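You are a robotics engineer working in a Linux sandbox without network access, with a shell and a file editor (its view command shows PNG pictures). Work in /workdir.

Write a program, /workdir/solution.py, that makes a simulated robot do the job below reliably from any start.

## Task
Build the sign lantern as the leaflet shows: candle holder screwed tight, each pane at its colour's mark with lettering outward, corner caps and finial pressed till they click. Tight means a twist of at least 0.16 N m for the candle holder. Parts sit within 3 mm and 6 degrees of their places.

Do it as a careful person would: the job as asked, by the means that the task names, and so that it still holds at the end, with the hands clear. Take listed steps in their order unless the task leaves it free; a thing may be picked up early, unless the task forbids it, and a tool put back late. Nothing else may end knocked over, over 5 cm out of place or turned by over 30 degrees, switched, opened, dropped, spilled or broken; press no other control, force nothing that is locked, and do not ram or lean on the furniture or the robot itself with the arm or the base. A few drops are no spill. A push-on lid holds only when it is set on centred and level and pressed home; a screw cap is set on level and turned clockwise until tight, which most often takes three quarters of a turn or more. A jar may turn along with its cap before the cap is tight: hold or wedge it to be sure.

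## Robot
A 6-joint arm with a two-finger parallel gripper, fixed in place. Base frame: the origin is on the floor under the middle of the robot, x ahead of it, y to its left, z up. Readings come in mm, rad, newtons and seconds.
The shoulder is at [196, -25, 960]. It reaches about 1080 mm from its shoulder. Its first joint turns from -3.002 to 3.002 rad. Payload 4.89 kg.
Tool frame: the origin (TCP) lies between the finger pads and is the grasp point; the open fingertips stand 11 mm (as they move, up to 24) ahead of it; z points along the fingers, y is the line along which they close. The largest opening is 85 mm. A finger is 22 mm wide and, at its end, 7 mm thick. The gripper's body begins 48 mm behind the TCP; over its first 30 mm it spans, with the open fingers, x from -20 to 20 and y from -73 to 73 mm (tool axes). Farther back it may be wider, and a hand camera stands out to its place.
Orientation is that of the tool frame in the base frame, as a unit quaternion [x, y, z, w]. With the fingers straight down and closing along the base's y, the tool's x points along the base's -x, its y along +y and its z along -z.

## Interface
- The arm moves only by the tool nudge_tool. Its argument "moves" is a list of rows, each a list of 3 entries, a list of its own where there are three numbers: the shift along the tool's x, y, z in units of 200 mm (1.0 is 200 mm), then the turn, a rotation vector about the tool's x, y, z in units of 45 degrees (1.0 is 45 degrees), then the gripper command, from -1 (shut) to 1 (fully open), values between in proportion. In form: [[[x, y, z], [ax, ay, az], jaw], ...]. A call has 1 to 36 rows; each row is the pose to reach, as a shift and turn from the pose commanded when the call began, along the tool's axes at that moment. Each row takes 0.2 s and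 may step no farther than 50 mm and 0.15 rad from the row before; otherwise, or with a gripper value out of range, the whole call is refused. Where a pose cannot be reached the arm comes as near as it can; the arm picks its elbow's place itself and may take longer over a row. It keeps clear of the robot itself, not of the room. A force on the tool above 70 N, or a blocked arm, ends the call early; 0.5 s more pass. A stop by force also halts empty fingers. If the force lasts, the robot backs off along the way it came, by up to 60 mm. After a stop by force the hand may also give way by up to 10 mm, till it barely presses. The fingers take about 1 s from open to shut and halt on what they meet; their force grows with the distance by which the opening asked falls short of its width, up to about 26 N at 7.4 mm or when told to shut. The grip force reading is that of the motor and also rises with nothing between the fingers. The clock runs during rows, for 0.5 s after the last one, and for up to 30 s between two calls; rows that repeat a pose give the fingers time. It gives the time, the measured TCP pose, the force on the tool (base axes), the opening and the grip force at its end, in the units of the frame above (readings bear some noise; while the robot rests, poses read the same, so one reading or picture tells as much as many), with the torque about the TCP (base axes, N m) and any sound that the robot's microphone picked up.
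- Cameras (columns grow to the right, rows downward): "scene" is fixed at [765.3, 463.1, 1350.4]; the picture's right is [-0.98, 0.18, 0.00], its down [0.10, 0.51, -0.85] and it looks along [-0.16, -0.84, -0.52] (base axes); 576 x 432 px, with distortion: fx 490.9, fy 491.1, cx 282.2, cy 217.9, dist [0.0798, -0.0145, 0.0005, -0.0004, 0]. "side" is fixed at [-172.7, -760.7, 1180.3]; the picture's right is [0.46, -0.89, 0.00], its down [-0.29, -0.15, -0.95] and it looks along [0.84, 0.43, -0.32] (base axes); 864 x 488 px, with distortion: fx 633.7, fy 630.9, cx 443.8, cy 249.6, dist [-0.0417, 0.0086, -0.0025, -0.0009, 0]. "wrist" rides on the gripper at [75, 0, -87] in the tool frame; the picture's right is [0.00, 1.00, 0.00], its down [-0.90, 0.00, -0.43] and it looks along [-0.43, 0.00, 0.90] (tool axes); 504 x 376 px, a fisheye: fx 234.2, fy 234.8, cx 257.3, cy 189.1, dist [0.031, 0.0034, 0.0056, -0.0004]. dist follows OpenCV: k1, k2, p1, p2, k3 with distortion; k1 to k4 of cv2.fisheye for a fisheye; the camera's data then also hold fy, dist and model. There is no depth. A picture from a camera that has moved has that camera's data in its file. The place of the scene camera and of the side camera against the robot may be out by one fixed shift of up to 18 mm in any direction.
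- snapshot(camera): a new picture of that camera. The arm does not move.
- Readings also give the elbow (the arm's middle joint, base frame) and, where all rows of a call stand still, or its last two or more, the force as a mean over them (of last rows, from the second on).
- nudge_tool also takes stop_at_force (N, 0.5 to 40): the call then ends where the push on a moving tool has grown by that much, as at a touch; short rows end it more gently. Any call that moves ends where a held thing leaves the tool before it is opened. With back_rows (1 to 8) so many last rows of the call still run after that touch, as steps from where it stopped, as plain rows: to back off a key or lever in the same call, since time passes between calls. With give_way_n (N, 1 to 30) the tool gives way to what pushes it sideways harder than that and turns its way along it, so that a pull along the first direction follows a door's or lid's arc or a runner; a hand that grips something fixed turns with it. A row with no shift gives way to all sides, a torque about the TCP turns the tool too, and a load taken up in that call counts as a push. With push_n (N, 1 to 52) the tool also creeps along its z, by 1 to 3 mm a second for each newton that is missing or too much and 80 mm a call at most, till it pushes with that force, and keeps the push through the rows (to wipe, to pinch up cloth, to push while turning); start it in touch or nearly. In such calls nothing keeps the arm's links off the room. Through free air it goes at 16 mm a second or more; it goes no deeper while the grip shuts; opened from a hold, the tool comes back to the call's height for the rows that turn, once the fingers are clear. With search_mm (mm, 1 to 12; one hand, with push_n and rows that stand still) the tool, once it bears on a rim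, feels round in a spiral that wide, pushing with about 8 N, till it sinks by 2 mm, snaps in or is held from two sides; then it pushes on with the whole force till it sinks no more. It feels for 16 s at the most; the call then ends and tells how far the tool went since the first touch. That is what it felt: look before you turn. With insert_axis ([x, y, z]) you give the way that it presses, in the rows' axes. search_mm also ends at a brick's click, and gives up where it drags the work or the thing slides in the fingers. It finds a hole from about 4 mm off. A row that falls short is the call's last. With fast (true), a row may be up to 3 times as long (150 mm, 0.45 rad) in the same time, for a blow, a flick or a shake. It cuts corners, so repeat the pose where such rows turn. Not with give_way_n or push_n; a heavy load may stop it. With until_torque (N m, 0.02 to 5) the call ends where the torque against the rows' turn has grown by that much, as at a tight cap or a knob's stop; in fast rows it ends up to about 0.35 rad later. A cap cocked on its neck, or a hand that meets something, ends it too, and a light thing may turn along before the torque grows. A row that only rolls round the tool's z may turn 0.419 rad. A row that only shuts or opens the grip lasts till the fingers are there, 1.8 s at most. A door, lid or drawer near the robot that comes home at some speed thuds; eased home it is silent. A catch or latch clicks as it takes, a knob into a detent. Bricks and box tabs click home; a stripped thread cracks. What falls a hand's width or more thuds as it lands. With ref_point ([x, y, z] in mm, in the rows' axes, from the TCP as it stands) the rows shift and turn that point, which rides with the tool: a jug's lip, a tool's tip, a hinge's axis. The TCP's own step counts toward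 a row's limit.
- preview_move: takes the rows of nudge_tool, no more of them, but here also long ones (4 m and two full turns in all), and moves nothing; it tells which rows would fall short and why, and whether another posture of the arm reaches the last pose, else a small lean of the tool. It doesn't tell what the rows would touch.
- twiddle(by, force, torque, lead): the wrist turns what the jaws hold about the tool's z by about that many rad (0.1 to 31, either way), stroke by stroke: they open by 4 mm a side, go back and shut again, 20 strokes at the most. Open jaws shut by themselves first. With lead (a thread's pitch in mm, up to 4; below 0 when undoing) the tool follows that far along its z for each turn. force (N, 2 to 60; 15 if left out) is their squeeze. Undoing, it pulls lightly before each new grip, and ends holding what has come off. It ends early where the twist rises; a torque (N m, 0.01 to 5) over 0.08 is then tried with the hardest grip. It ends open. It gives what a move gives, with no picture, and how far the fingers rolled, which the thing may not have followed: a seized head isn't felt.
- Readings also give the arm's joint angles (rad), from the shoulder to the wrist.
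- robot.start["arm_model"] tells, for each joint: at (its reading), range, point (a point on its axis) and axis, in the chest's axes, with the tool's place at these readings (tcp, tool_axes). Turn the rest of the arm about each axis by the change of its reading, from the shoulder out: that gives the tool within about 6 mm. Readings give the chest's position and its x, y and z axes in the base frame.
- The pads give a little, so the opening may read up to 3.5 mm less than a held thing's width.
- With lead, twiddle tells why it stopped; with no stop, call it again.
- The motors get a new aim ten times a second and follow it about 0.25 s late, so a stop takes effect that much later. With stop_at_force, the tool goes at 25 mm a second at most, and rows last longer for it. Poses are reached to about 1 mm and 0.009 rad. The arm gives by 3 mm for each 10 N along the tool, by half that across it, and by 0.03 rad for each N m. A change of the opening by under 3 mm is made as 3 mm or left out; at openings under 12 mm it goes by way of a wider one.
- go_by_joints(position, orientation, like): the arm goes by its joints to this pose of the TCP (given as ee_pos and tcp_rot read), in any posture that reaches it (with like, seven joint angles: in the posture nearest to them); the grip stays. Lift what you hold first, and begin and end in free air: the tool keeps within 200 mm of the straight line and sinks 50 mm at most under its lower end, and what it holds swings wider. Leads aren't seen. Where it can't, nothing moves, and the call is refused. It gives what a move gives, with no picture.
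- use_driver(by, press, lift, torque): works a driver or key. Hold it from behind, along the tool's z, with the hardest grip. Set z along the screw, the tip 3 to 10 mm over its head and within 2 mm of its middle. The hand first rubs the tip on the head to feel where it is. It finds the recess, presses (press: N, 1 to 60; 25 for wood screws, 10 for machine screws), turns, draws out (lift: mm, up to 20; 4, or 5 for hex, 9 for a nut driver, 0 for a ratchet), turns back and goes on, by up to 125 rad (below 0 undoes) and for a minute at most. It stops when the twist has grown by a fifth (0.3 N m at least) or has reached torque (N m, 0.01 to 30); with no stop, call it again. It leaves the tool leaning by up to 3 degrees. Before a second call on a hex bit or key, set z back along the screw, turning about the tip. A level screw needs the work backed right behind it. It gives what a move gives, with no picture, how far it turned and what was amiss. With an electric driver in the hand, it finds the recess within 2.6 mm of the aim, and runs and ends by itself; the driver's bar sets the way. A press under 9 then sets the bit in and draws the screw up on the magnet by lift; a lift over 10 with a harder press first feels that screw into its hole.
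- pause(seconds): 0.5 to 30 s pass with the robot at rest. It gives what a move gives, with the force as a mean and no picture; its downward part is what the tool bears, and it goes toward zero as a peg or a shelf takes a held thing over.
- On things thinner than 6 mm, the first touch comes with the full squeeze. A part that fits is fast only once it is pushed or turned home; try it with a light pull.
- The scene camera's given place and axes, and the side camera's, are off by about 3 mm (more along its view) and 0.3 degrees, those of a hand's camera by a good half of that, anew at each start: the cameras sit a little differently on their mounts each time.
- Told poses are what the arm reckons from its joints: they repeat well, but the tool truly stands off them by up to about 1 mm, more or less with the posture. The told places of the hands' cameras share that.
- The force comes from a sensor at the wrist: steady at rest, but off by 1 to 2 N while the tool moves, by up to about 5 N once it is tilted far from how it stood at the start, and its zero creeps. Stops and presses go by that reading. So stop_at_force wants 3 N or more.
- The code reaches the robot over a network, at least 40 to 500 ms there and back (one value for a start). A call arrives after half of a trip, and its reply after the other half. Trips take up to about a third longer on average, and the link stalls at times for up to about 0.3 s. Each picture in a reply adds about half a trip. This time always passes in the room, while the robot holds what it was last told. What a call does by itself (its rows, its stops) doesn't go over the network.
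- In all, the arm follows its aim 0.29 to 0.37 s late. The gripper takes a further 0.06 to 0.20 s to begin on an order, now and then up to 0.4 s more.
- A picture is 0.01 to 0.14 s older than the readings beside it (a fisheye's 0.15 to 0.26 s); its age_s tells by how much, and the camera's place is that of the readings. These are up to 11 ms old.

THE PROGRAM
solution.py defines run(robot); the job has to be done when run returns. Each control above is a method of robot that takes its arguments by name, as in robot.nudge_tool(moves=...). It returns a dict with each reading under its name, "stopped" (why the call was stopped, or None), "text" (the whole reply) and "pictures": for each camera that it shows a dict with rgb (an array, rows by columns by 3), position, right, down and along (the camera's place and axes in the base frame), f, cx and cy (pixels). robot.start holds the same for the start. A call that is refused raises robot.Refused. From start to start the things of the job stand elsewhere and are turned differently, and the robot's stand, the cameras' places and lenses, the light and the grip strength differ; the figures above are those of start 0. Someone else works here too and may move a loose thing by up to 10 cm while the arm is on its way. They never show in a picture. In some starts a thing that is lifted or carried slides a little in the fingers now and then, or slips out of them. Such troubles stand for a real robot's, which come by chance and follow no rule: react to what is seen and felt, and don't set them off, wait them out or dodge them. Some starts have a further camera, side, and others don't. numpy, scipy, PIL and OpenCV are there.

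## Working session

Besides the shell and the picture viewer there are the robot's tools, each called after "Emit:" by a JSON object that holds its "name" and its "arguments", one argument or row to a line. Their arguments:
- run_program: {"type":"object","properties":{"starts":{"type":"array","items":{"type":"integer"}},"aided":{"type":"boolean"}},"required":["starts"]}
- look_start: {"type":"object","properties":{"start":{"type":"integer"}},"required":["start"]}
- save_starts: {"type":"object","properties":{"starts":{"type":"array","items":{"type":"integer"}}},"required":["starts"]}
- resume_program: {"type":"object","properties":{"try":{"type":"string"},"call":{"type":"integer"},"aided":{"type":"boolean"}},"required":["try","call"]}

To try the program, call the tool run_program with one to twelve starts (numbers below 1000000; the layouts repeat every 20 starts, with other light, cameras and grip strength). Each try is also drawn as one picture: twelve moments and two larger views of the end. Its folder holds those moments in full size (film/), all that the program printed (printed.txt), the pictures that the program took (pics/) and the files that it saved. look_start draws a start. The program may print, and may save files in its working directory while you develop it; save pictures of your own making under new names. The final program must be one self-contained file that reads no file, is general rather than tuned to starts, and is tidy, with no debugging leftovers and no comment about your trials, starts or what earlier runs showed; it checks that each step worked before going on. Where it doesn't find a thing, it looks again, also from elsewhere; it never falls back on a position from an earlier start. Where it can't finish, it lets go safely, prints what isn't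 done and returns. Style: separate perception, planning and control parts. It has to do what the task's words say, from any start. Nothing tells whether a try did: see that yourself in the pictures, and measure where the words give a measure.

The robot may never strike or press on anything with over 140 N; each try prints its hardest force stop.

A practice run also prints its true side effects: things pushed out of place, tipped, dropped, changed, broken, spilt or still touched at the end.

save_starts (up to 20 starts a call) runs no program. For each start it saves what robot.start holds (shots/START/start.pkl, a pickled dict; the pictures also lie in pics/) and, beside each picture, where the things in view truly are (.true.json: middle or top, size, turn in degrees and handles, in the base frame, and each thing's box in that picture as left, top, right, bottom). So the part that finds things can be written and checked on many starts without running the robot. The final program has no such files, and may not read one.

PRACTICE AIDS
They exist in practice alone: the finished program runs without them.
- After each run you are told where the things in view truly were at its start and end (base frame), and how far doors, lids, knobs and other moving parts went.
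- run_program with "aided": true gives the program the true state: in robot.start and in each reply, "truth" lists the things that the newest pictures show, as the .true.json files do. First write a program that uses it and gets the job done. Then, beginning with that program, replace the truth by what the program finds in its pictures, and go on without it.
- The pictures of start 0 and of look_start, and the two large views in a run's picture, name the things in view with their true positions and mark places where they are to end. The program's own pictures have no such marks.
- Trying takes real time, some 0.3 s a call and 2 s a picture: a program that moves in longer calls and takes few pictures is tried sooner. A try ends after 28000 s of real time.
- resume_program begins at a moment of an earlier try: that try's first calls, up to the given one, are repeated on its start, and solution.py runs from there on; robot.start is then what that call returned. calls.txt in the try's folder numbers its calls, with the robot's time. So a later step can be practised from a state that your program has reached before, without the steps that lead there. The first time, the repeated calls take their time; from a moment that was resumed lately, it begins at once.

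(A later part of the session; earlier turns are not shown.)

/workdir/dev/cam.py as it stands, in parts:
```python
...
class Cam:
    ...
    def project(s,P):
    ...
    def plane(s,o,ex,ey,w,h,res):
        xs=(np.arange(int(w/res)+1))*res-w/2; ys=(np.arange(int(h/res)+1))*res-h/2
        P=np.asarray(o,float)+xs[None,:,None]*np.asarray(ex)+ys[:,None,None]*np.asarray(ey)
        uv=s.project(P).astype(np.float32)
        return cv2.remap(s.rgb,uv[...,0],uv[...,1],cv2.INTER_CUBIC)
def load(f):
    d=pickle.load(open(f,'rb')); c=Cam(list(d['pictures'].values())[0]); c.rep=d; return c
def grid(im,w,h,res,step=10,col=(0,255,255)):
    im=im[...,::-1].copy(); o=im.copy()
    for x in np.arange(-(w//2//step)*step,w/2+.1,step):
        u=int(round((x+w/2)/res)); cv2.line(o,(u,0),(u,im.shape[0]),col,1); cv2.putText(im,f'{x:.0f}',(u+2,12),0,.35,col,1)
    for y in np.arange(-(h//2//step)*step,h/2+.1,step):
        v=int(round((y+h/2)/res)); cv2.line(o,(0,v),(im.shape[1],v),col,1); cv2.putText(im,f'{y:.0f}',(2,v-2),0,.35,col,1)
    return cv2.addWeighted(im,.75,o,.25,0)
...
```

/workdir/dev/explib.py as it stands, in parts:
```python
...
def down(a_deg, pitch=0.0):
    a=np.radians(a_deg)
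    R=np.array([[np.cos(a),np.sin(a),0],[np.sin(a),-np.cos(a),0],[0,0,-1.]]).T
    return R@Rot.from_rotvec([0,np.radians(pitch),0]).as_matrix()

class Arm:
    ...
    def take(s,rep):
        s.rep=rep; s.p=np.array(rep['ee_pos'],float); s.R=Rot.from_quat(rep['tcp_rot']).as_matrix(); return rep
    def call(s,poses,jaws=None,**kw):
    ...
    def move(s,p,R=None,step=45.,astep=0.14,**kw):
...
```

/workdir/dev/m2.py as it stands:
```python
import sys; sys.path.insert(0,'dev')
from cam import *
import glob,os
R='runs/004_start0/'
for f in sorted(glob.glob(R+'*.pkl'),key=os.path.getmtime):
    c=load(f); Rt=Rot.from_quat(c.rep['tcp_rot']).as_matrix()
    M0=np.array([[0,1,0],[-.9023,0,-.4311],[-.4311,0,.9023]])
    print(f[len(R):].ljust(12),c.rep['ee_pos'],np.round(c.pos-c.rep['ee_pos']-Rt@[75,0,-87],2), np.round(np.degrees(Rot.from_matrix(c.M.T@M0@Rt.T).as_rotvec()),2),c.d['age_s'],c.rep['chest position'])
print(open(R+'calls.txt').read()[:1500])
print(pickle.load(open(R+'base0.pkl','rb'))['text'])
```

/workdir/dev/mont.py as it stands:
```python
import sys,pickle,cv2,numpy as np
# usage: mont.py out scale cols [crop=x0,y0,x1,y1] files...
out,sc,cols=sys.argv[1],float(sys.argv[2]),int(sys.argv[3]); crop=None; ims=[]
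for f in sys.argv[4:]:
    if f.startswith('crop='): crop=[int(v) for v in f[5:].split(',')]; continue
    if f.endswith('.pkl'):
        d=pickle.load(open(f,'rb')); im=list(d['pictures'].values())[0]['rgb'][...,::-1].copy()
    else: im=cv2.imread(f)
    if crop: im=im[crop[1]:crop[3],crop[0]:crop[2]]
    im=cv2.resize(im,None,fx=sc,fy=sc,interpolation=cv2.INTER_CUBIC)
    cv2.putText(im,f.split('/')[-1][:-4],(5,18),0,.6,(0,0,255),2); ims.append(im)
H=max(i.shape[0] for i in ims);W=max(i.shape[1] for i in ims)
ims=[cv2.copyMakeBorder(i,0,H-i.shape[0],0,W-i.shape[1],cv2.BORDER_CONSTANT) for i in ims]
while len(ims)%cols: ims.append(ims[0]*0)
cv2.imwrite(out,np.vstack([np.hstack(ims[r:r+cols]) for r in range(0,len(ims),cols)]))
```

Emit:
{"name": "run_program", "arguments": {
  "starts": [0]
}}

```text
start 0: the program ran to its end; ended at 531 s after 261 calls; force stops 0; side effects: none; picture: runs/005_start0/film.png
truly, at the start (base frame, mm): sign lantern base middle [658.0, -365.0, 751.0], turned -130.0 degrees; sign candle middle [522.0, -458.0, 759.0], turned -135.0 degrees; glass chimney middle [626.0, -562.0, 770.0], turned -135.0 degrees; lantern post middle [991.0, -216.0, 807.0], turned -138.0 degrees; lantern post middle [944.0, -258.0, 807.0], turned -138.0 degrees; lantern post middle [898.0, -299.0, 807.0], turned -138.0 degrees; lantern post middle [851.0, -340.0, 807.0], turned -138.0 degrees; green lantern pane middle [477.0, -615.0, 788.0], turned -135.0 degrees; orange lantern pane middle [537.0, -676.0, 788.0], turned -135.0 degrees; blue lantern pane middle [446.0, -584.0, 788.0], turned -135.0 degrees; yellow lantern pane middle [507.0, -645.0, 788.0], turned -135.0 degrees; lantern top frame middle [847.0, -127.0, 747.0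], turned -138.0 degrees; lantern roof middle [424.0, -514.0, 765.0], turned -125.0 degrees; candle holder middle [569.0, -505.0, 747.0], turned -135.0 degrees; corner cap middle [712.0, -170.0, 743.0], turned -138.0 degrees; corner cap middle [747.0, -209.0, 743.0], turned -138.0 degrees
truly, at the end (base frame, mm): sign lantern base middle [658.0, -365.0, 751.0], turned -130.0 degrees; sign candle middle [522.0, -459.0, 759.0], turned -134.0 degrees; glass chimney middle [625.0, -562.0, 770.0], turned -135.0 degrees; lantern post middle [991.0, -216.0, 807.0], turned -138.0 degrees; lantern post middle [944.0, -258.0, 807.0], turned -138.0 degrees; lantern post middle [898.0, -299.0, 807.0], turned -138.0 degrees; lantern post middle [778.0, -300.0, 743.0], turned -49.0 degrees; green lantern pane middle [477.0, -615.0, 788.0], turned -135.0 degrees; orange lantern pane middle [537.0, -676.0, 788.0], turned -135.0 degrees; blue lantern pane middle [446.0, -584.0, 788.0], turned -135.0 degrees; yellow lantern pane middle [507.0, -645.0, 788.0], turned -135.0 degrees; lantern top frame middle [848.0, -126.0, 747.0], turned -138.0 degrees; lantern roof middle [423.0, -515.0, 765.0], turned -125.0 degrees; candle holder middle [569.0, -506.0, 747.0], turned -135.0 degrees; corner cap middle [712.0, -170.0, 743.0], turned -138.0 degrees; corner cap middle [747.0, -209.0, 743.0], turned -151.0 degrees
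.2 -270.3  754.3] err=[ 0.2 -0.3 19.3] rerr=[0. 0. 0.] F=[0.1, 0.5, 1.2] T=[-0.08, 0.03, 0.0] w=15.1 gf=0.1 stop=stopped in row 8: the force on the tool changed by as much as was asked; the commanded pose now lies on the row's line, as far along as the tool got pics=[]
probe 15 15.1 [560.2, -270.3, 754.3] [0.1, 0.5, 1.2]
[1.2s] t=96.8 p=[ 559.4 -269.2  753.7] err=[-0.6  0.8 18.7] rerr=[0. 0. 0.] F=[0.1, 0.3, 1.1] T=[-0.02, 0.0, 0.0] w=0.0 gf=18.6 stop=stopped in row 8: the force on the tool changed by as much as was asked; the commanded pose now lies on the row's line, as far along as the tool got pics=[]
probe 0 0.0 [559.4, -269.2, 753.7] [0.1, 0.3, 1.1]
holder 44.4 25.5 [0.0, -0.2, 0.4]
  lifted 44.4 [-0.4, 0.2, -1.2] [-0.01, -0.05, -0.01]
candle 16.1 25.4 [-0.3, 0.4, 1.0]
  lifted 16.1 [-0.2, 0.3, -0.1] [-0.02, -0.01, -0.03]
chim 37.9 25.2 [-0.3, 0.1, 1.2]
  lifted 37.9 [-0.1, -0.4, -0.2] [0.06, -0.02, -0.02]
[3.1s] t=254.3 p=[ 625.3 -562.3  813.2] err=[-0.7 -0.3 12.7] rerr=[-0.02  0.26 -0.18] F=[0.7, -0.3, 1.2] T=[0.08, -0.02, -0.01] w=37.9 gf=25.9 stop=stopped in row 13: the force on the tool changed by as much as was asked; the commanded pose now lies on the row's line, as far along as the tool got pics=[]
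finial 24.8 25.6 [-0.4, 0.0, 1.3]
  lifted 24.8 [-0.5, 0.1, 0.0] [-0.03, -0.06, -0.03]
cap 16.8 25.7 [0.0, 0.1, 0.8]
  lifted 16.8 [-0.1, 0.2, -0.1] [-0.02, 0.01, -0.03]
roof 19.9 26.5 [-0.4, 1.3, 5.7]
[3.0s] t=384.3 p=[ 423.9 -513.9  835. ] err=[-0.1  0.1  0. ] rerr=[-0.14 -0.44 -0.17] F=[-0.3, 0.4, 0.4] T=[-0.07, -0.04, -0.02] w=0.0 gf=20.7 stop=stopped in row 7: the held thing left the tool; the commanded pose is now the measured one pics=[]
  lifted 0.0 [0.0, 0.1, 0.3] [-0.02, 0.01, -0.02]
[2.9s] t=415.6 p=[ 423.7 -513.8  820.6] err=[-0.3  0.2 25.1] rerr=[-0.11  0.03 -0.06] F=[0.1, -0.2, 1.3] T=[0.01, 0.0, 0.0] w=0.0 gf=21.0 stop=stopped in row 9: the force on the tool changed by as much as was asked; the commanded pose now lies on the row's line, as far along as the tool got pics=[]
post 18.0 26.0 [0.5, 0.0, 2.2]
  lifted 18.0 [0.7, 0.3, 0.6] [0.01, 0.17, -0.09]
[4.4s] t=470.7 p=[ 850.9 -339.5  873.3] err=[-0.1  0.5 17.8] rerr=[-0.04 -0.18 -0.01] F=[0.6, 0.1, 2.5] T=[0.02, 0.15, -0.04] w=18.0 gf=25.5 stop=stopped in row 12: the force on the tool changed by as much as was asked; the commanded pose now lies on the row's line, as far along as the tool got pics=[]
frame 31.9 25.7 [2.4, 4.1, 9.8]
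  lifted 31.9 [0.0, 0.2, -0.8] [-0.07, 0.06, -0.03]
```

```bash
cd /workdir; R=runs/005_start0; grep probe $R/printed.txt; sed -n 2,16p $R/printed.txt | cut -c1-250; python3 dev/mont.py tmp/a.png 1.0 5 crop=250,100,634,488 $R/{holder,candle,chim,finial,cap}_s0.pkl $R/{holder,candle,chim,finial,cap}_s1.pkl $R/{post,frame}_s{0,1}.pkl $R/roof_gripS.pkl
```

```text
probe 85 85.2 [559.6, -269.8, 740.9] [0.6, 0.1, 1.8]
probe 60 60.4 [560.6, -270.0, 748.7] [0.6, 0.0, 1.5]
probe 45 45.1 [559.9, -270.2, 751.6] [0.2, 0.5, 1.6]
probe 30 30.4 [559.8, -270.1, 753.7] [-0.1, 0.2, 1.3]
probe 15 15.1 [560.2, -270.3, 754.3] [0.1, 0.5, 1.2]
probe 0 0.0 [559.4, -269.2, 753.7] [0.1, 0.3, 1.1]
probe 85 85.2 [559.6, -269.8, 740.9] [0.6, 0.1, 1.8]
clock: 61.0
ee_pos: [559.6, -269.8, 740.9]
tcp_rot: [0.38, 0.925, 0.001, 0.001]
contact_force: [0.6, 0.1, 1.8]
ft_torque: [-0.01, 0.05, 0.02]
grip_width: 85.2
grip_force: 0.0
joint angles: [-0.735, 0.595, 0.0, 1.972, 2.569, 1.569, 0.047]
elbow: [241.9, -154.0, 1312.1]
joints allow a turn about the tool's z of: [2.967, -2.967]
chest position: [0.1, 0.0, 960.2]
chest axes: [[1.0, 0.0, 0.0], [0.0, 1.0, 0.0], [0.0, 0.0, 1.0]]
stopped in row 15: the force on the tool changed by as much as was asked; the commanded pose now lies on the row's line, as far along as the tool got
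[1.5s] t=68.8 p=[ 560.6 -270.   748.7] err=[ 0.6  0.  13.7] rerr=[ 0.    0.   -0.15] F=[0.6, 0.0, 1.5] T=[0.01, 0.07, 0.01] w=60.4 gf=0.1 stop=stopped in row 10: the force on the tool changed by as much as was asked; the commanded pose now lies on th
```

View /workdir/tmp/a.png

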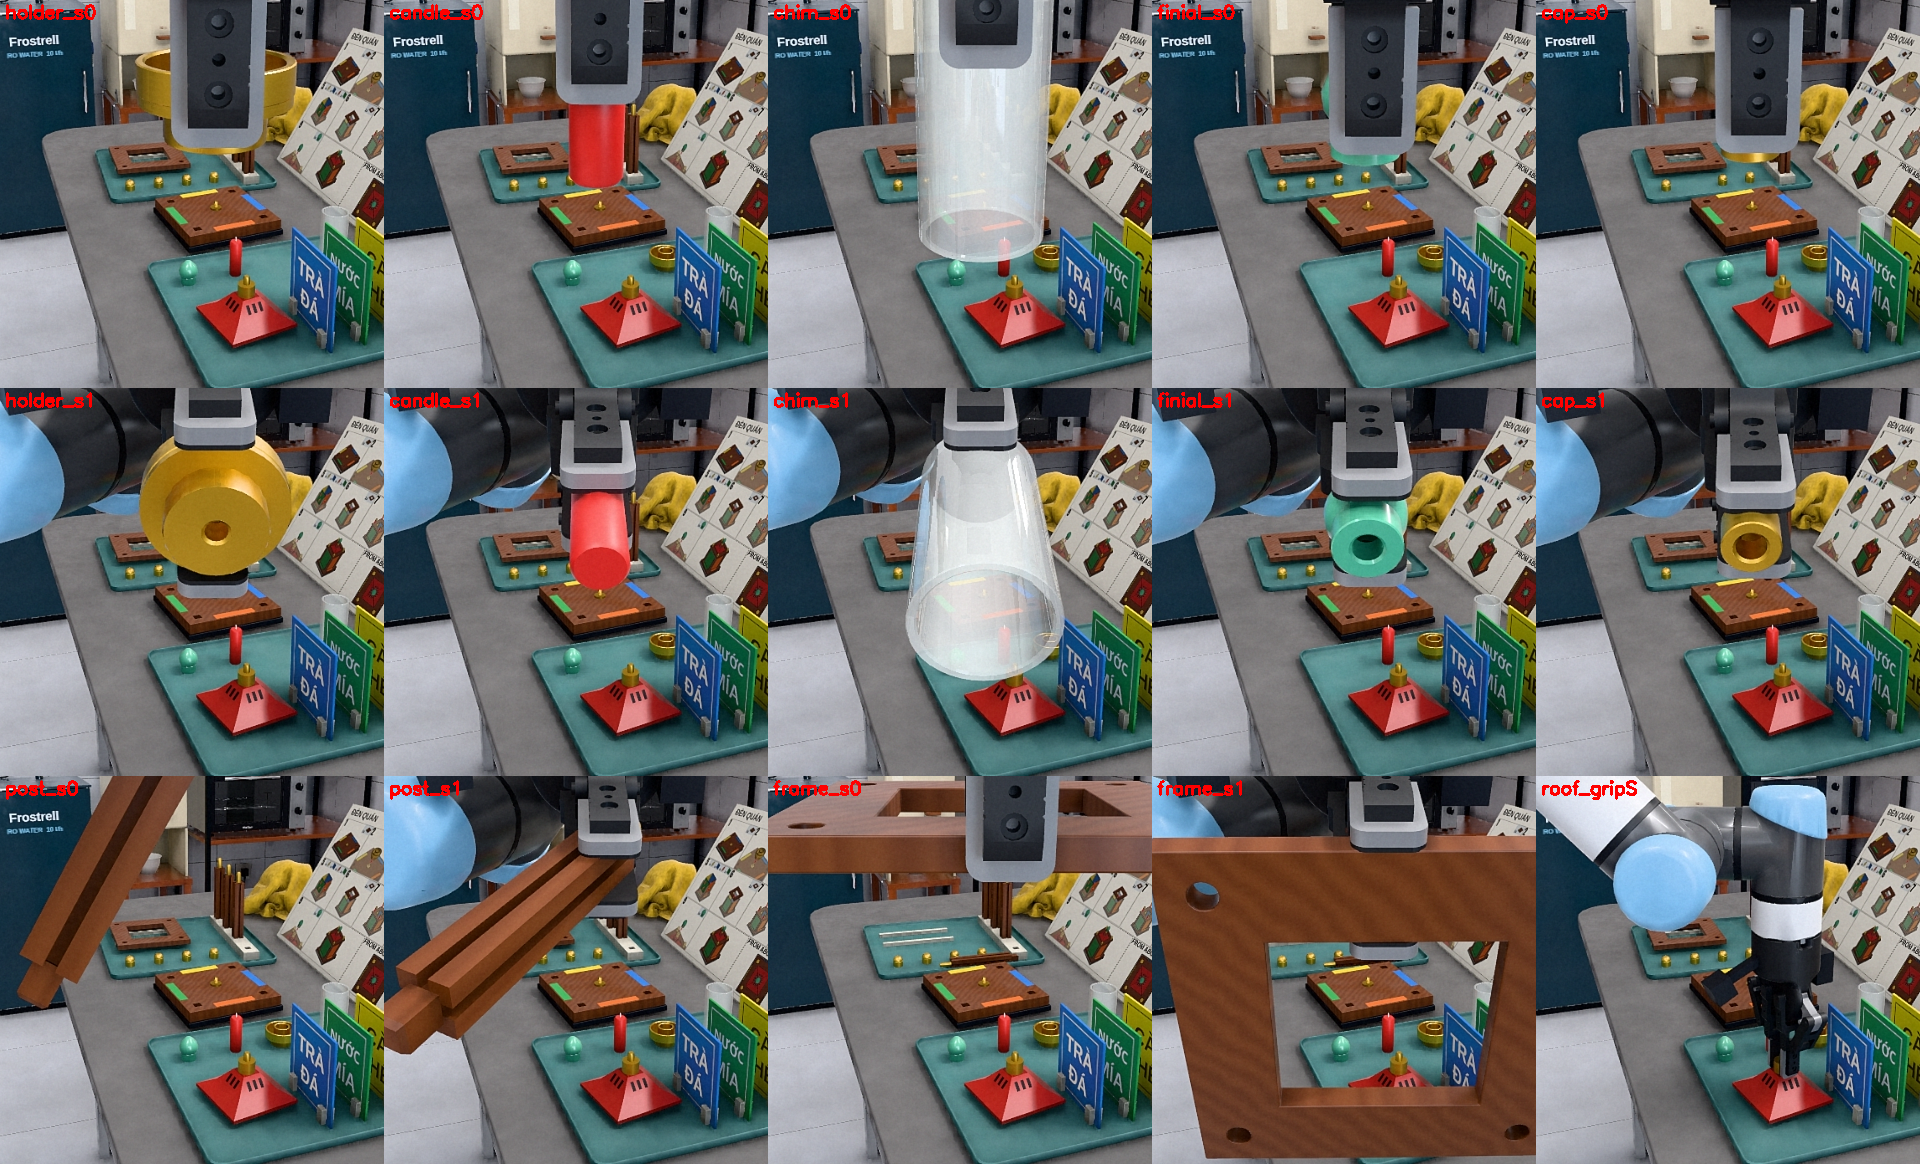

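```bash
cd /workdir; R=runs/005_start0; python3 dev/mont.py tmp/a.png 1.5 5 crop=130,110,385,360 $R/{holder,candle,chim,finial,cap}_held.pkl $R/{roof_pre,roof_grip,post_pre,post_grip,post_held,frame_pre,frame_held,fing0,fing30,cap_pre}.pkl
```

```text
(no output)
```

View /workdir/tmp/a.png

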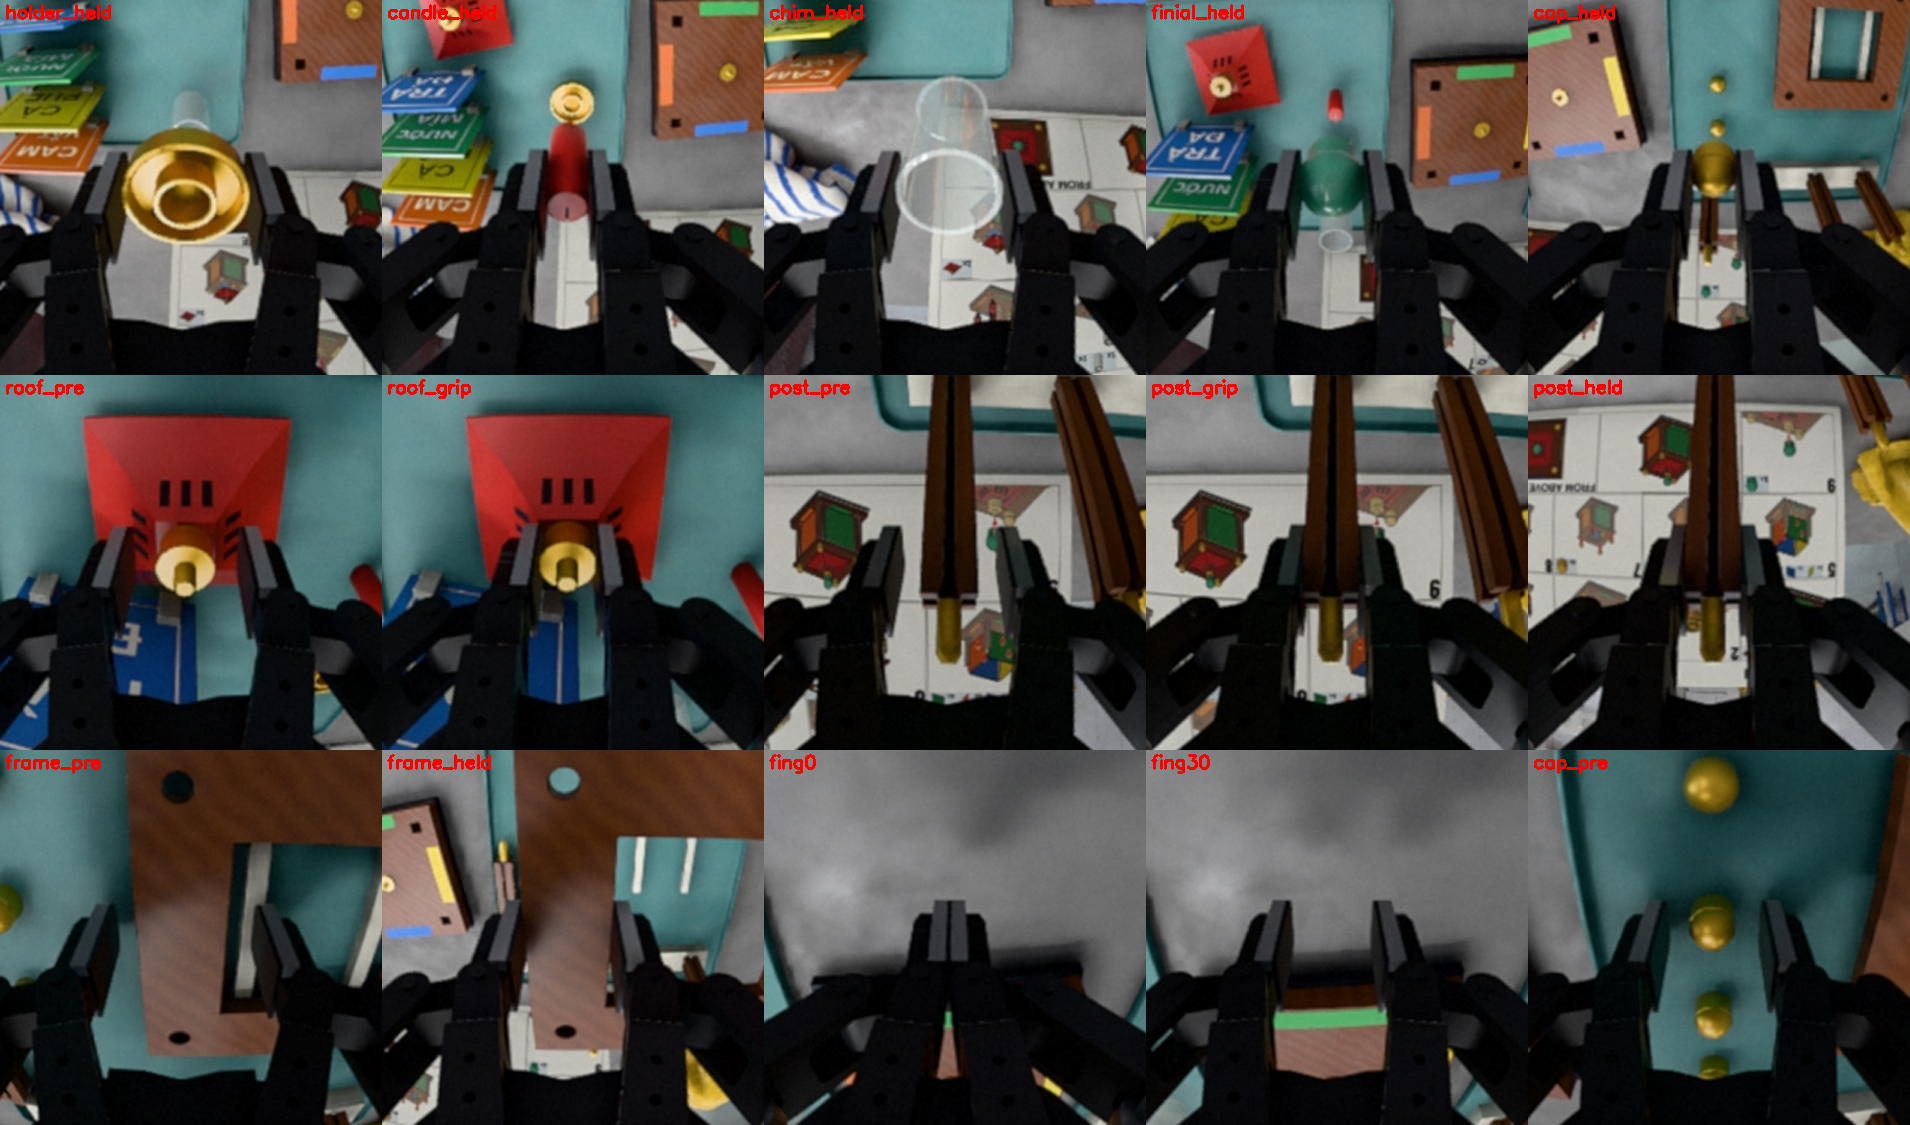

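```bash
cd /workdir; sed -i 's#runs/004_start0/#runs/005_start0/#; s#^print(open.*##; s#^print(pickle.*##; s#    c=load(f); Rt#    if not any(k in f for k in ("cal","fing","_pre")): continue\n    c=load(f); Rt#' dev/m2.py; python3 dev/m2.py
cat > dev/m3.py <<'E'
import sys; sys.path.insert(0,'dev')
from cam import *
from scipy.optimize import least_squares
from scipy.ndimage import map_coordinates
import copy
R='runs/005_start0/'
cs=[load(R+f'cal{k}.pkl') for k in range(7)]+[load('runs/004_start0/'+n+'.pkl') for n in ['base0','base1','base2']]
def rect(cx,cy,hx,hy,z,step=2.0,m=1.5):
    P=[];T=[]
    for s in (-1,1):
        for t in np.arange(-hx+m,hx-m+.01,(2*hx-2*m)/max(2,int((2*hx-2*m)/step))): P.append([cx+t,cy+s*hy,z]);T.append([-s,0,0])
        for t in np.arange(-hy+m,hy-m+.01,(2*hy-2*m)/max(2,int((2*hy-2*m)/step))): P.append([cx+s*hx,cy+t,z]);T.append([0,s,0])
    return np.array(P),np.array(T,float)
G0=np.array([54.3,5.2,65.8,31.8,6.7,0.0])
def model(g):
    hs,hh,mc,ml,mw,mz=g
    P=[];T=[]
    for k in range(4):
        Rz=Rot.from_euler('z',90*k,degrees=True).as_matrix()
        p,t=rect(0,0,5.2,5.2,0); p=p*hh/5.2+[hs,hs,0]; P.append(p@Rz.T);T.append(t@Rz.T)
        p,t=rect(0,0,6.7,31.8,0,4); p=p*[mw/6.7,ml/31.8,1]+[mc,0,mz]; P.append(p@Rz.T);T.append(t@Rz.T)
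    return np.vstack(P),np.vstack(T)
def camc(c,x):
    c2=copy.copy(c); c2.pos=c.pos+c.M.T@x[0:3]; c2.M=Rot.from_rotvec(x[3:6]).as_matrix()@c.M; return c2
def world(x,P,vec=False):
    Rm=Rot.from_euler('zyx',x[9:12]).as_matrix(); return P@Rm.T+(0 if vec else x[6:9])
def search(c,P,T,rng):
    uv=c.project(P); t=c.project(P+T*.1)-uv; t/=np.linalg.norm(t,axis=1,keepdims=True); n=np.stack([-t[:,1],t[:,0]],1)
    s=np.arange(-rng-1,rng+1.01,.25); im=(c.rgb.astype(np.float32))
    pr=0
    for o in (-.7,0,.7):
        q=(uv[:,None]+n[:,None]*s[None,:,None]+t[:,None]*o).astype(np.float32); pr=pr+cv2.remap(im,q[...,0],q[...,1],cv2.INTER_LINEAR)/3
    g=np.linalg.norm(pr[:,8:]-pr[:,:-8],axis=2); s=s[4:-4]
    i=g.argmax(1); ok=(i>0)&(i<len(s)-1)&(g.max(1)>20)
    w=np.clip(g-.6*g.max(1,keepdims=True),0,None)*(abs(np.arange(len(s))[None]-i[:,None])<=6)
    d=(w*s).sum(1)/(w.sum(1)+1e-9)
    ok&=(uv[:,1]<215)|(abs(uv[:,0]-257)<65)&(uv[:,1]<300); ok&=(uv[:,1]>4)&(np.linalg.norm(uv-c.c,axis=1)<260)
    return uv+n*d[:,None],n,ok
def solve(cs,free,G0=G0):
  x=np.concatenate([np.zeros(6),[658.5,-365,757,np.radians(-130),0,0],G0])
  for rng in (6,3,2,2):
    P,T=model(x[12:]); ms=[search(camc(c,x),world(x,P),world(x,T,1),rng) for c in cs]
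    def res(y,split=False):
        z=x.copy(); z[free]=y; P,_=model(z[12:]); W=world(z,P)
        r=[((camc(c,z).project(W)-m[0])*m[1]).sum(1)[m[2]] for c,m in zip(cs,ms)]
        return r if split else np.concatenate(r)
    s=least_squares(res,x[free],loss='cauchy',f_scale=.4,x_scale='jac'); x[free]=s.x
  print('t',np.round(x[:3],2),'r',np.round(np.degrees(x[3:6]),3),'base',np.round(x[6:9],2),np.round(np.degrees(x[9:12]),2),'g',np.round(x[12:],2))
  print('   med',[round(float(np.median(abs(r))),2) for r in res(s.x,True)])
  return x
if __name__=='__main__':
  x=solve(cs,list(range(18))); np.save('tmp/he0.npy',x)
  solve(cs[:7],list(range(18)))
  solve(cs[:7],list(range(10)),x[12:])
  solve([cs[k] for k in (0,3,4)],list(range(10)),x[12:])
  solve([cs[k] for k in (1,2,3,4)],list(range(10)),x[12:])
  solve(cs[7:],list(range(10)),x[12:])
E
python3 dev/m3.py
```

```text
cal0.pkl     [679.6, -386.2, 830.2] [0.94 0.58 0.36] [ 0.07  0.09 -0.02] 0.193 [0.1, 0.0, 960.2]
cal1.pkl     [652.9, -360.2, 800.3] [ 1.21  0.42 -0.12] [0.04 0.02 0.01] 0.176 [0.1, 0.0, 960.2]
cal2.pkl     [700.9, -408.4, 880.2] [ 0.87  0.17 -0.11] [ 0.07 -0.02  0.03] 0.179 [0.1, 0.0, 960.2]
cal3.pkl     [642.5, -390.9, 830.5] [1.13 0.43 0.03] [ 0.03 -0.03  0.03] 0.181 [0.1, 0.0, 960.2]
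cal4.pkl     [684.3, -350.1, 829.9] [0.99 0.38 0.22] [0.   0.   0.03] 0.176 [0.1, 0.0, 960.2]
cal5.pkl     [658.3, -365.1, 810.5] [ 0.92  0.16 -0.14] [-0.07  0.1   0.04] 0.161 [0.1, 0.0, 960.2]
cal6.pkl     [679.2, -385.7, 900.5] [1.03 0.11 0.12] [0.02 0.05 0.06] 0.181 [0.1, 0.0, 960.2]
fing85.pkl   [560.4, -270.0, 790.0] [1.23 0.5  0.32] [ 0.01  0.04 -0.06] 0.194 [0.1, 0.0, 960.2]
fing60.pkl   [559.6, -270.1, 789.9] [1.09 0.07 0.42] [0.03 0.04 0.12] 0.171 [0.1, 0.0, 960.2]
fing45.pkl   [559.9, -270.0, 790.3] [ 0.79 -0.03  0.02] [0.03 0.04 0.13] 0.164 [0.1, 0.0, 960.2]
fing30.pkl   [560.3, -270.2, 790.2] [ 0.99  0.27 -0.08] [0.03 0.05 0.11] 0.188 [0.1, 0.0, 960.2]
fing15.pkl   [560.5, -269.4, 790.0] [1.13 0.3  0.02] [ 0.04  0.06 -0.05] 0.194 [0.1, 0.0, 960.2]
fing0.pkl    [560.2, -270.7, 790.1] [0.89 0.27 0.12] [0.04 0.05 0.1 ] 0.192 [0.1, 0.0, 960.2]
holder_pre.pkl [568.8, -505.3, 762.5] [ 0.86  0.48 -0.  ] [0.03 0.07 0.02] 0.165 [0.1, 0.0, 960.2]
candle_pre.pkl [521.6, -458.3, 784.9] [1.03 0.05 0.4 ] [0.03 0.13 0.11] 0.172 [0.1, 0.0, 960.2]
chim_pre.pkl [625.2, -562.5, 800.0] [1.08 0.35 0.38] [ 0.01  0.04 -0.01] 0.168 [0.1, 0.0, 960.2]
finial_pre.pkl [476.2, -412.3, 764.3] [1.   0.14 0.16] [ 0.07  0.02 -0.01] 0.178 [0.1, 0.0, 960.2]
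cap_pre.pkl  [747.8, -210.0, 761.0] [ 0.88  0.26 -0.11] [ 0.12 -0.06  0.07] 0.167 [0.1, 0.0, 960.2]
roof_pre.pkl [424.1, -513.9, 794.0] [0.89 0.26 0.23] [0.01 0.03 0.01] 0.184 [0.1, 0.0, 960.2]
post_pre.pkl [851.0, -339.5, 853.9] [0.97 0.29 0.18] [ 0.02 -0.02  0.03] 0.167 [0.1, 0.0, 960.2]
frame_pre.pkl [807.2, -161.3, 761.9] [0.77 0.16 0.05] [ 0.05 -0.09  0.09] 0.179 [0.0, 0.0, 960.2]
t [ 1.88 -0.08 -2.75] r [ 0.249 -0.102  0.074] base [ 658.66 -364.8   757.43] [-1.3012e+02  1.0000e-01  4.0000e-02] g [55.07  5.43 66.59 32.24  6.73  0.5 ]
   med [0.12, 0.18, 0.14, 0.15, 0.12, 0.18, 0.18, 0.16, 0.11, 0.12]
t [ 1.72 -0.01 -2.82] r [ 0.237 -0.154  0.103] base [ 658.69 -364.77  757.45] [-1.3007e+02  9.0000e-02  5.0000e-02] g [55.08  5.43 66.61 32.25  6.75  0.5 ]
   med [0.12, 0.21, 0.14, 0.13, 0.11, 0.19, 0.18]
t [ 1.71 -0.23 -2.74] r [ 0.29  -0.161  0.126] base [ 658.67 -364.76  757.35] [-130.05    0.      0.  ] g [55.07  5.43 66.59 32.24  6.73  0.5 ]
   med [0.11, 0.19, 0.13, 0.13, 0.12, 0.2, 0.19]
t [ -3.54  35.56 -77.91] r [ 0.316 -2.979  6.234] base [ 658.75 -364.71  840.69] [-123.32    0.      0.  ] g [55.07  5.43 66.59 32.24  6.73  0.5 ]
   med [0.11, 0.12, 0.09]
t [ 1.85 -0.27 -2.78] r [ 0.3   -0.127  0.176] base [ 658.67 -364.74  757.39] [-130.01    0.      0.  ] g [55.07  5.43 66.59 32.24  6.73  0.5 ]
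   med [0.2, 0.13, 0.14, 0.1]
t [ -5.31  25.33 -55.23] r [ 0.26  -4.023  8.414] base [ 658.53 -365.03  815.79] [-120.91    0.      0.  ] g [55.07  5.43 66.59 32.24  6.73  0.5 ]
   med [0.11, 0.11, 0.11]
```

```bash
cd /workdir; cat > dev/m4.py <<'E'
import sys; sys.path.insert(0,'dev')
from cam import *
import m3
x=np.load('tmp/he0.npy'); D=np.array([1.0,.28,.1])
def L(n,r='005'):
    c=m3.camc(load(f'runs/{r}_start0/{n}.pkl'),x); c.pos=c.pos-D; return c
def ax(a):
    a=np.radians(a); return np.array([np.cos(a),np.sin(a),0]),np.array([np.sin(a),-np.cos(a),0])
Z=np.array([0,0,-1.])
def side(n):
    c=load(f'runs/005_start0/{n}.pkl'); return c
if __name__=='__main__':
    ex,ey=ax(42); xf,_=ax(132)
    a=grid(L('post_pre').plane(np.array([851,-340,810])+9*xf,ex,Z,40,160,.17),40,160,.17,5)
    a2=grid(L('post_pre').plane(np.array([851,-340,810]),ex,Z,40,160,.17),40,160,.17,5)
    c=side('post_s0'); Rt=Rot.from_quat(c.rep['tcp_rot']).as_matrix(); p=np.array(c.rep['ee_pos'])
    # the post lies in the tool's x-z plane
    Rp=Rt@Rot.from_rotvec([0,np.radians(30),0]).as_matrix()
    print(Rt,c.pos,p)
    ims=[a,a2]
    c=side('post_s0'); 
    im=c.plane(p+Rp[:,2]*75,Rp[:,0],Rp[:,2],60,160,.17); ims.append(grid(im,60,160,.17,5))
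    ex,ey=ax(42); f=grid(L('frame','004').plane([847,-127,752],ex,ey,160,160,.17),160,160,.17,5); ims.append(f)
    cv2.imwrite('tmp/a.png',np.hstack(ims))
E
python3 dev/m4.py
```

```text
[[-0.45261911  0.89169467 -0.00406827]
 [ 0.89168267  0.45263512  0.0048447 ]
 [ 0.00616143 -0.0014348  -0.99997999]] [-172.7 -760.7 1180.3] [ -11.8 -681.4 1189. ]
```

View /workdir/tmp/a.png

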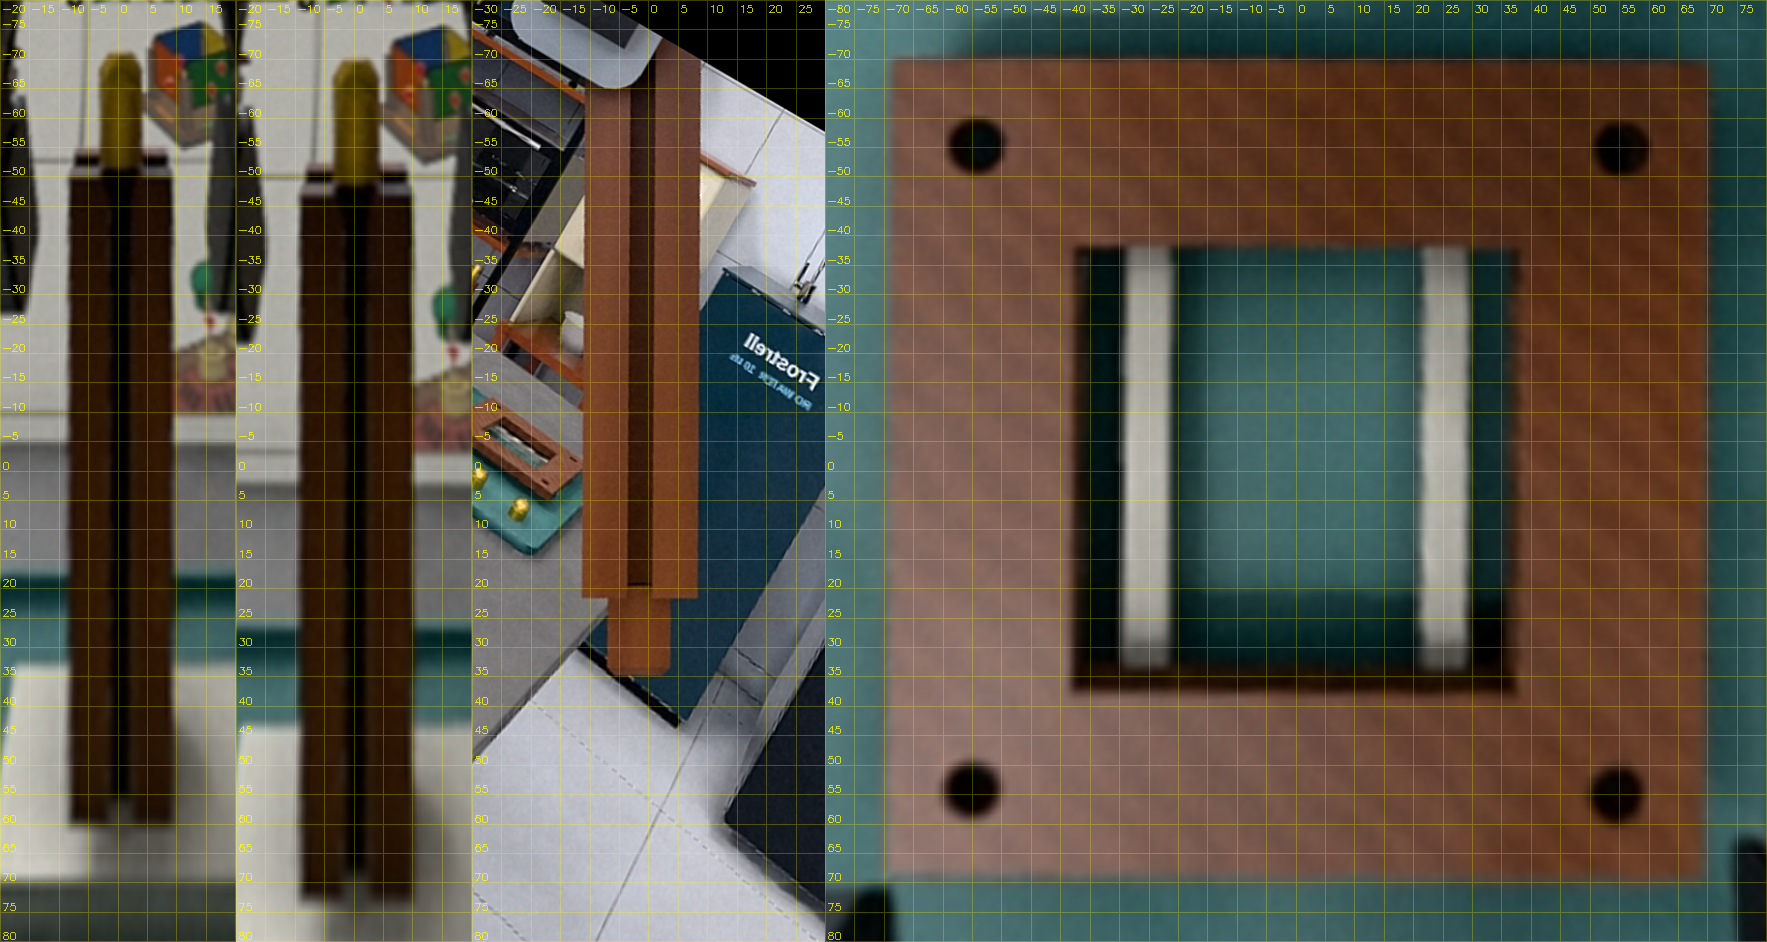

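```bash
cd /workdir
cat > dev/exp3.py <<'E'
def run(robot):
    A=Arm(robot)
    A.move([A.p[0],A.p[1],1050])
    p0=np.array([600,-300,900.]); R0=down(135)
    A.move(p0,R0)
    def e(): return np.round(A.p-p0,1).tolist(), np.round(np.degrees(Rot.from_matrix(A.R@R0.T).as_rotvec()),2).tolist()
    print('start',e())
    for ax in (0,1):
        out=[]
        for d in [.25,.5,.75,1,1.25,1.5,1.75,2,1.75,1.5,1.25,1,.75,.5,.25,0]:
            v=np.zeros(3); v[ax]=d; A.call([(p0+v,R0)]); out.append((d,*e()[0]))
        print('axis',ax,' '.join(f'{o[0]}:({o[1]},{o[2]},{o[3]})' for o in out))
    out=[]
    for d in [.1,.2,.3,.4,.5,.6,.7,.8,.6,.4,.2,0]:
        A.call([(p0,Rot.from_rotvec([np.radians(d),0,0]).as_matrix()@R0)]); out.append(f'{d}:{e()[1][0]},{e()[0]}')
    print('rot',' '.join(out))
    out=[]
    for k in range(1,11):
        A.call([(p0-[0,0,2*k],R0)],stop_at_force=4); out.append(str(e()))
    print('down',' '.join(out))
    out=[]
    for k in range(8):
        A.move(p0+[0,0,20]); A.move(p0,step=3,stop_at_force=4); out.append(str(e()))
    print('rep',' '.join(out))
    out=[]
    rg=np.random.default_rng(0)
    for k in range(8):
        A.move(p0+rg.normal(size=3)*20); A.move(p0); a=e(); A.take(robot.pause(seconds=1)); out.append(str(a)+str(e()[0]))
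    print('rand',' '.join(out))
E
cat dev/explib.py dev/exp3.py > solution.py
```

```text
(no output)
```

Emit:
{"name": "run_program", "arguments": {
  "starts": [0],
  "aided": true
}}

```text
start 0: the program ran to its end; ended at 132 s after 96 calls; force stops 0; side effects: none; picture: runs/006_start0/film.png
truly, at the start (base frame, mm): sign lantern base middle [658.0, -365.0, 751.0], turned -130.0 degrees; sign candle middle [522.0, -458.0, 759.0], turned -135.0 degrees; glass chimney middle [626.0, -562.0, 770.0], turned -135.0 degrees; lantern post middle [991.0, -216.0, 807.0], turned -138.0 degrees; lantern post middle [944.0, -258.0, 807.0], turned -138.0 degrees; lantern post middle [898.0, -299.0, 807.0], turned -138.0 degrees; lantern post middle [851.0, -340.0, 807.0], turned -138.0 degrees; green lantern pane middle [477.0, -615.0, 788.0], turned -135.0 degrees; orange lantern pane middle [537.0, -676.0, 788.0], turned -135.0 degrees; blue lantern pane middle [446.0, -584.0, 788.0], turned -135.0 degrees; yellow lantern pane middle [507.0, -645.0, 788.0], turned -135.0 degrees; lantern top frame middle [847.0, -127.0, 747.0], turned -138.0 degrees; lantern roof middle [424.0, -514.0, 765.0], turned -125.0 degrees; candle holder middle [569.0, -505.0, 747.0], turned -135.0 degrees; corner cap middle [712.0, -170.0, 743.0], turned -138.0 degrees; corner cap middle [747.0, -209.0, 743.0], turned -138.0 degrees
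truly, at the end (base frame, mm): sign lantern base middle [658.0, -365.0, 751.0], turned -130.0 degrees; sign candle middle [522.0, -458.0, 759.0], turned -135.0 degrees; glass chimney middle [626.0, -562.0, 770.0], turned -135.0 degrees; lantern post middle [991.0, -216.0, 807.0], turned -138.0 degrees; lantern post middle [944.0, -258.0, 807.0], turned -138.0 degrees; lantern post middle [898.0, -299.0, 807.0], turned -138.0 degrees; lantern post middle [851.0, -340.0, 807.0], turned -138.0 degrees; green lantern pane middle [477.0, -615.0, 788.0], turned -135.0 degrees; orange lantern pane middle [537.0, -676.0, 788.0], turned -135.0 degrees; blue lantern pane middle [446.0, -584.0, 788.0], turned -135.0 degrees; yellow lantern pane middle [507.0, -645.0, 788.0], turned -135.0 degrees; lantern top frame middle [847.0, -127.0, 747.0], turned -138.0 degrees; lantern roof middle [424.0, -514.0, 765.0], turned -125.0 degrees; candle holder middle [569.0, -505.0, 747.0], turned -135.0 degrees; corner cap middle [712.0, -170.0, 743.0], turned -138.0 degrees; corner cap middle [747.0, -209.0, 743.0], turned -138.0 degrees
start ([-0.2, 0.4, 0.0], [-0.17, 0.19, 0.23])
axis 0 0.25:(-0.1,0.3,0.0) 0.5:(-0.1,0.3,0.0) 0.75:(1.1,0.1,0.1) 1:(1.1,0.1,0.0) 1.25:(1.1,0.1,0.0) 1.5:(1.1,0.1,0.0) 1.75:(2.2,0.0,-0.2) 2:(2.2,0.0,-0.3) 1.75:(2.1,0.0,-0.3) 1.5:(2.1,0.0,-0.3) 1.25:(1.0,0.1,-0.1) 1:(1.1,0.1,0.0) 0.75:(1.1,0.1,0.0) 0.5:(1.1,0.1,0.0) 0.25:(-0.1,0.2,-0.3) 0:(0.0,0.3,-0.3)
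axis 1 0.25:(0.0,0.3,-0.3) 0.5:(0.0,0.2,-0.3) 0.75:(0.0,0.2,-0.3) 1:(0.2,1.3,0.0) 1.25:(0.2,1.2,0.0) 1.5:(0.2,1.3,0.0) 1.75:(-0.4,2.4,-0.1) 2:(-0.4,2.4,-0.1) 1.75:(-0.4,2.4,-0.1) 1.5:(0.2,1.5,0.1) 1.25:(0.2,1.7,0.1) 1:(0.2,1.7,0.0) 0.75:(0.0,0.6,0.0) 0.5:(0.0,0.7,0.0) 0.25:(0.0,0.7,0.0) 0:(0.0,0.7,0.0)
rot 0.1:-0.17,[0.0, 0.7, -0.1] 0.2:0.41,[-0.2, -0.5, -0.1] 0.3:0.41,[-0.2, -0.4, -0.1] 0.4:0.41,[-0.2, -0.4, -0.1] 0.5:0.41,[-0.2, -0.4, -0.1] 0.6:0.41,[-0.2, -0.4, -0.1] 0.7:0.72,[-0.1, 0.1, 0.1] 0.8:0.87,[-0.1, 0.1, 0.0] 0.6:0.87,[-0.1, 0.1, 0.1] 0.4:0.41,[-0.1, 0.2, 0.0] 0.2:0.41,[-0.1, 0.2, 0.1] 0:0.41,[-0.1, 0.2, 0.1]
down ([-0.3, 0.3, -2.0], [0.41, 0.08, 0.23]) ([-0.2, 0.2, -4.1], [0.41, 0.08, 0.23]) ([-0.1, 0.1, -6.0], [0.41, 0.08, 0.23]) ([0.0, 0.1, -8.2], [0.41, 0.08, 0.23]) ([0.1, 0.3, -10.1], [0.41, 0.08, 0.23]) ([0.1, 0.3, -12.1], [0.41, 0.08, 0.23]) ([0.0, 0.3, -13.7], [0.41, 0.08, 0.23]) ([0.0, 0.1, -15.9], [0.41, 0.08, 0.23]) ([0.1, 0.4, -18.1], [0.41, 0.08, 0.23]) ([-0.1, 0.2, -20.1], [0.41, 0.08, 0.23])
rep ([0.1, 0.1, 0.4], [0.41, 0.08, 0.23]) ([0.2, 0.2, 0.1], [0.41, 0.08, 0.23]) ([-0.2, 0.1, -0.1], [0.41, 0.08, 0.23]) ([0.0, 0.1, 0.5], [0.41, 0.08, 0.23]) ([0.3, -0.1, 0.4], [0.41, 0.08, 0.23]) ([0.2, 0.0, 0.0], [0.41, 0.08, 0.23]) ([0.1, -0.1, 0.0], [0.41, 0.08, 0.23]) ([-0.4, 0.0, 0.0], [0.41, 0.08, 0.23])
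rand ([-0.4, 0.0, -0.1], [0.41, 0.08, 0.23])[-0.5, -0.1, 0.0] ([-0.3, 0.4, 0.3], [-0.17, 0.19, 0.23])[-0.3, 0.2, 0.4] ([-0.1, 0.0, -0.2], [-0.11, 0.04, 0.23])[0.1, 0.0, -0.2] ([-0.1, 0.3, 0.3], [-0.27, 0.24, 0.23])[-0.2, 0.2, 0.4] ([-0.2, 0.3, 0.3], [-0.27, 0.24, 0.23])[-0.2, 0.2, 0.2] ([-0.1, 0.0, -0.1], [-0.27, 0.24, 0.23])[-0.2, -0.1, -0.1] ([-0.3, 0.5, 0.1], [-0.17, 0.19, 0.23])[-0.3, 0.0, 0.1] ([-0.2, -0.2, 0.3], [-0.21, 0.09, 0.23])[0.0, -0.2, 0.5]
```

```bash
cd /workdir; cat > dev/exp4.py <<'E'
def run(robot):
    A=Arm(robot)
    A.move([A.p[0],A.p[1],1050])
    p0=np.array([640,-380,900.]); R0=down(128)
    A.move(p0,R0)
    log=[]
    M0=np.array([[0,1,0],[-.9023,0,-.4311],[-.4311,0,.9023]])
    def rec(tag,v,w,pic):
        A.call([(p0+v,Rot.from_rotvec(np.radians(w)).as_matrix()@R0)])
        e=dict(tag=tag,v=v,w=w,p=A.p-p0,q=A.rep['joint angles'],r=np.degrees(Rot.from_matrix(A.R@R0.T).as_rotvec()))
        if pic:
            c=robot.snapshot(camera='wrist')['pictures']['wrist']; Rt=np.array([c['right'],c['down'],c['along']]).T@M0
            e['rc']=np.degrees(Rot.from_matrix(Rt@R0.T).as_rotvec()); e['pc']=c['position']-Rt@[75,0,-87]-p0
        log.append(e)
    Z=np.zeros(3)
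    for ax in range(3):
        for d in list(np.arange(0,3.01,.15))+list(np.arange(3,-.01,-.15)): rec(f'p{ax}',np.eye(3)[ax]*d,Z,False)
    for ax in range(3):
        for d in list(np.arange(0,1.51,.1))+list(np.arange(1.5,-.01,-.1)): rec(f'r{ax}',Z,np.eye(3)[ax]*d,True)
    pickle.dump(log,open('log.pkl','wb'))
E
cat dev/explib.py dev/exp4.py > solution.py; python3 -c "import matplotlib" 
```

```text
Traceback (most recent call last):
  File "<string>", line 1, in <module>
    import matplotlib
ModuleNotFoundError: No module named 'matplotlib'
```

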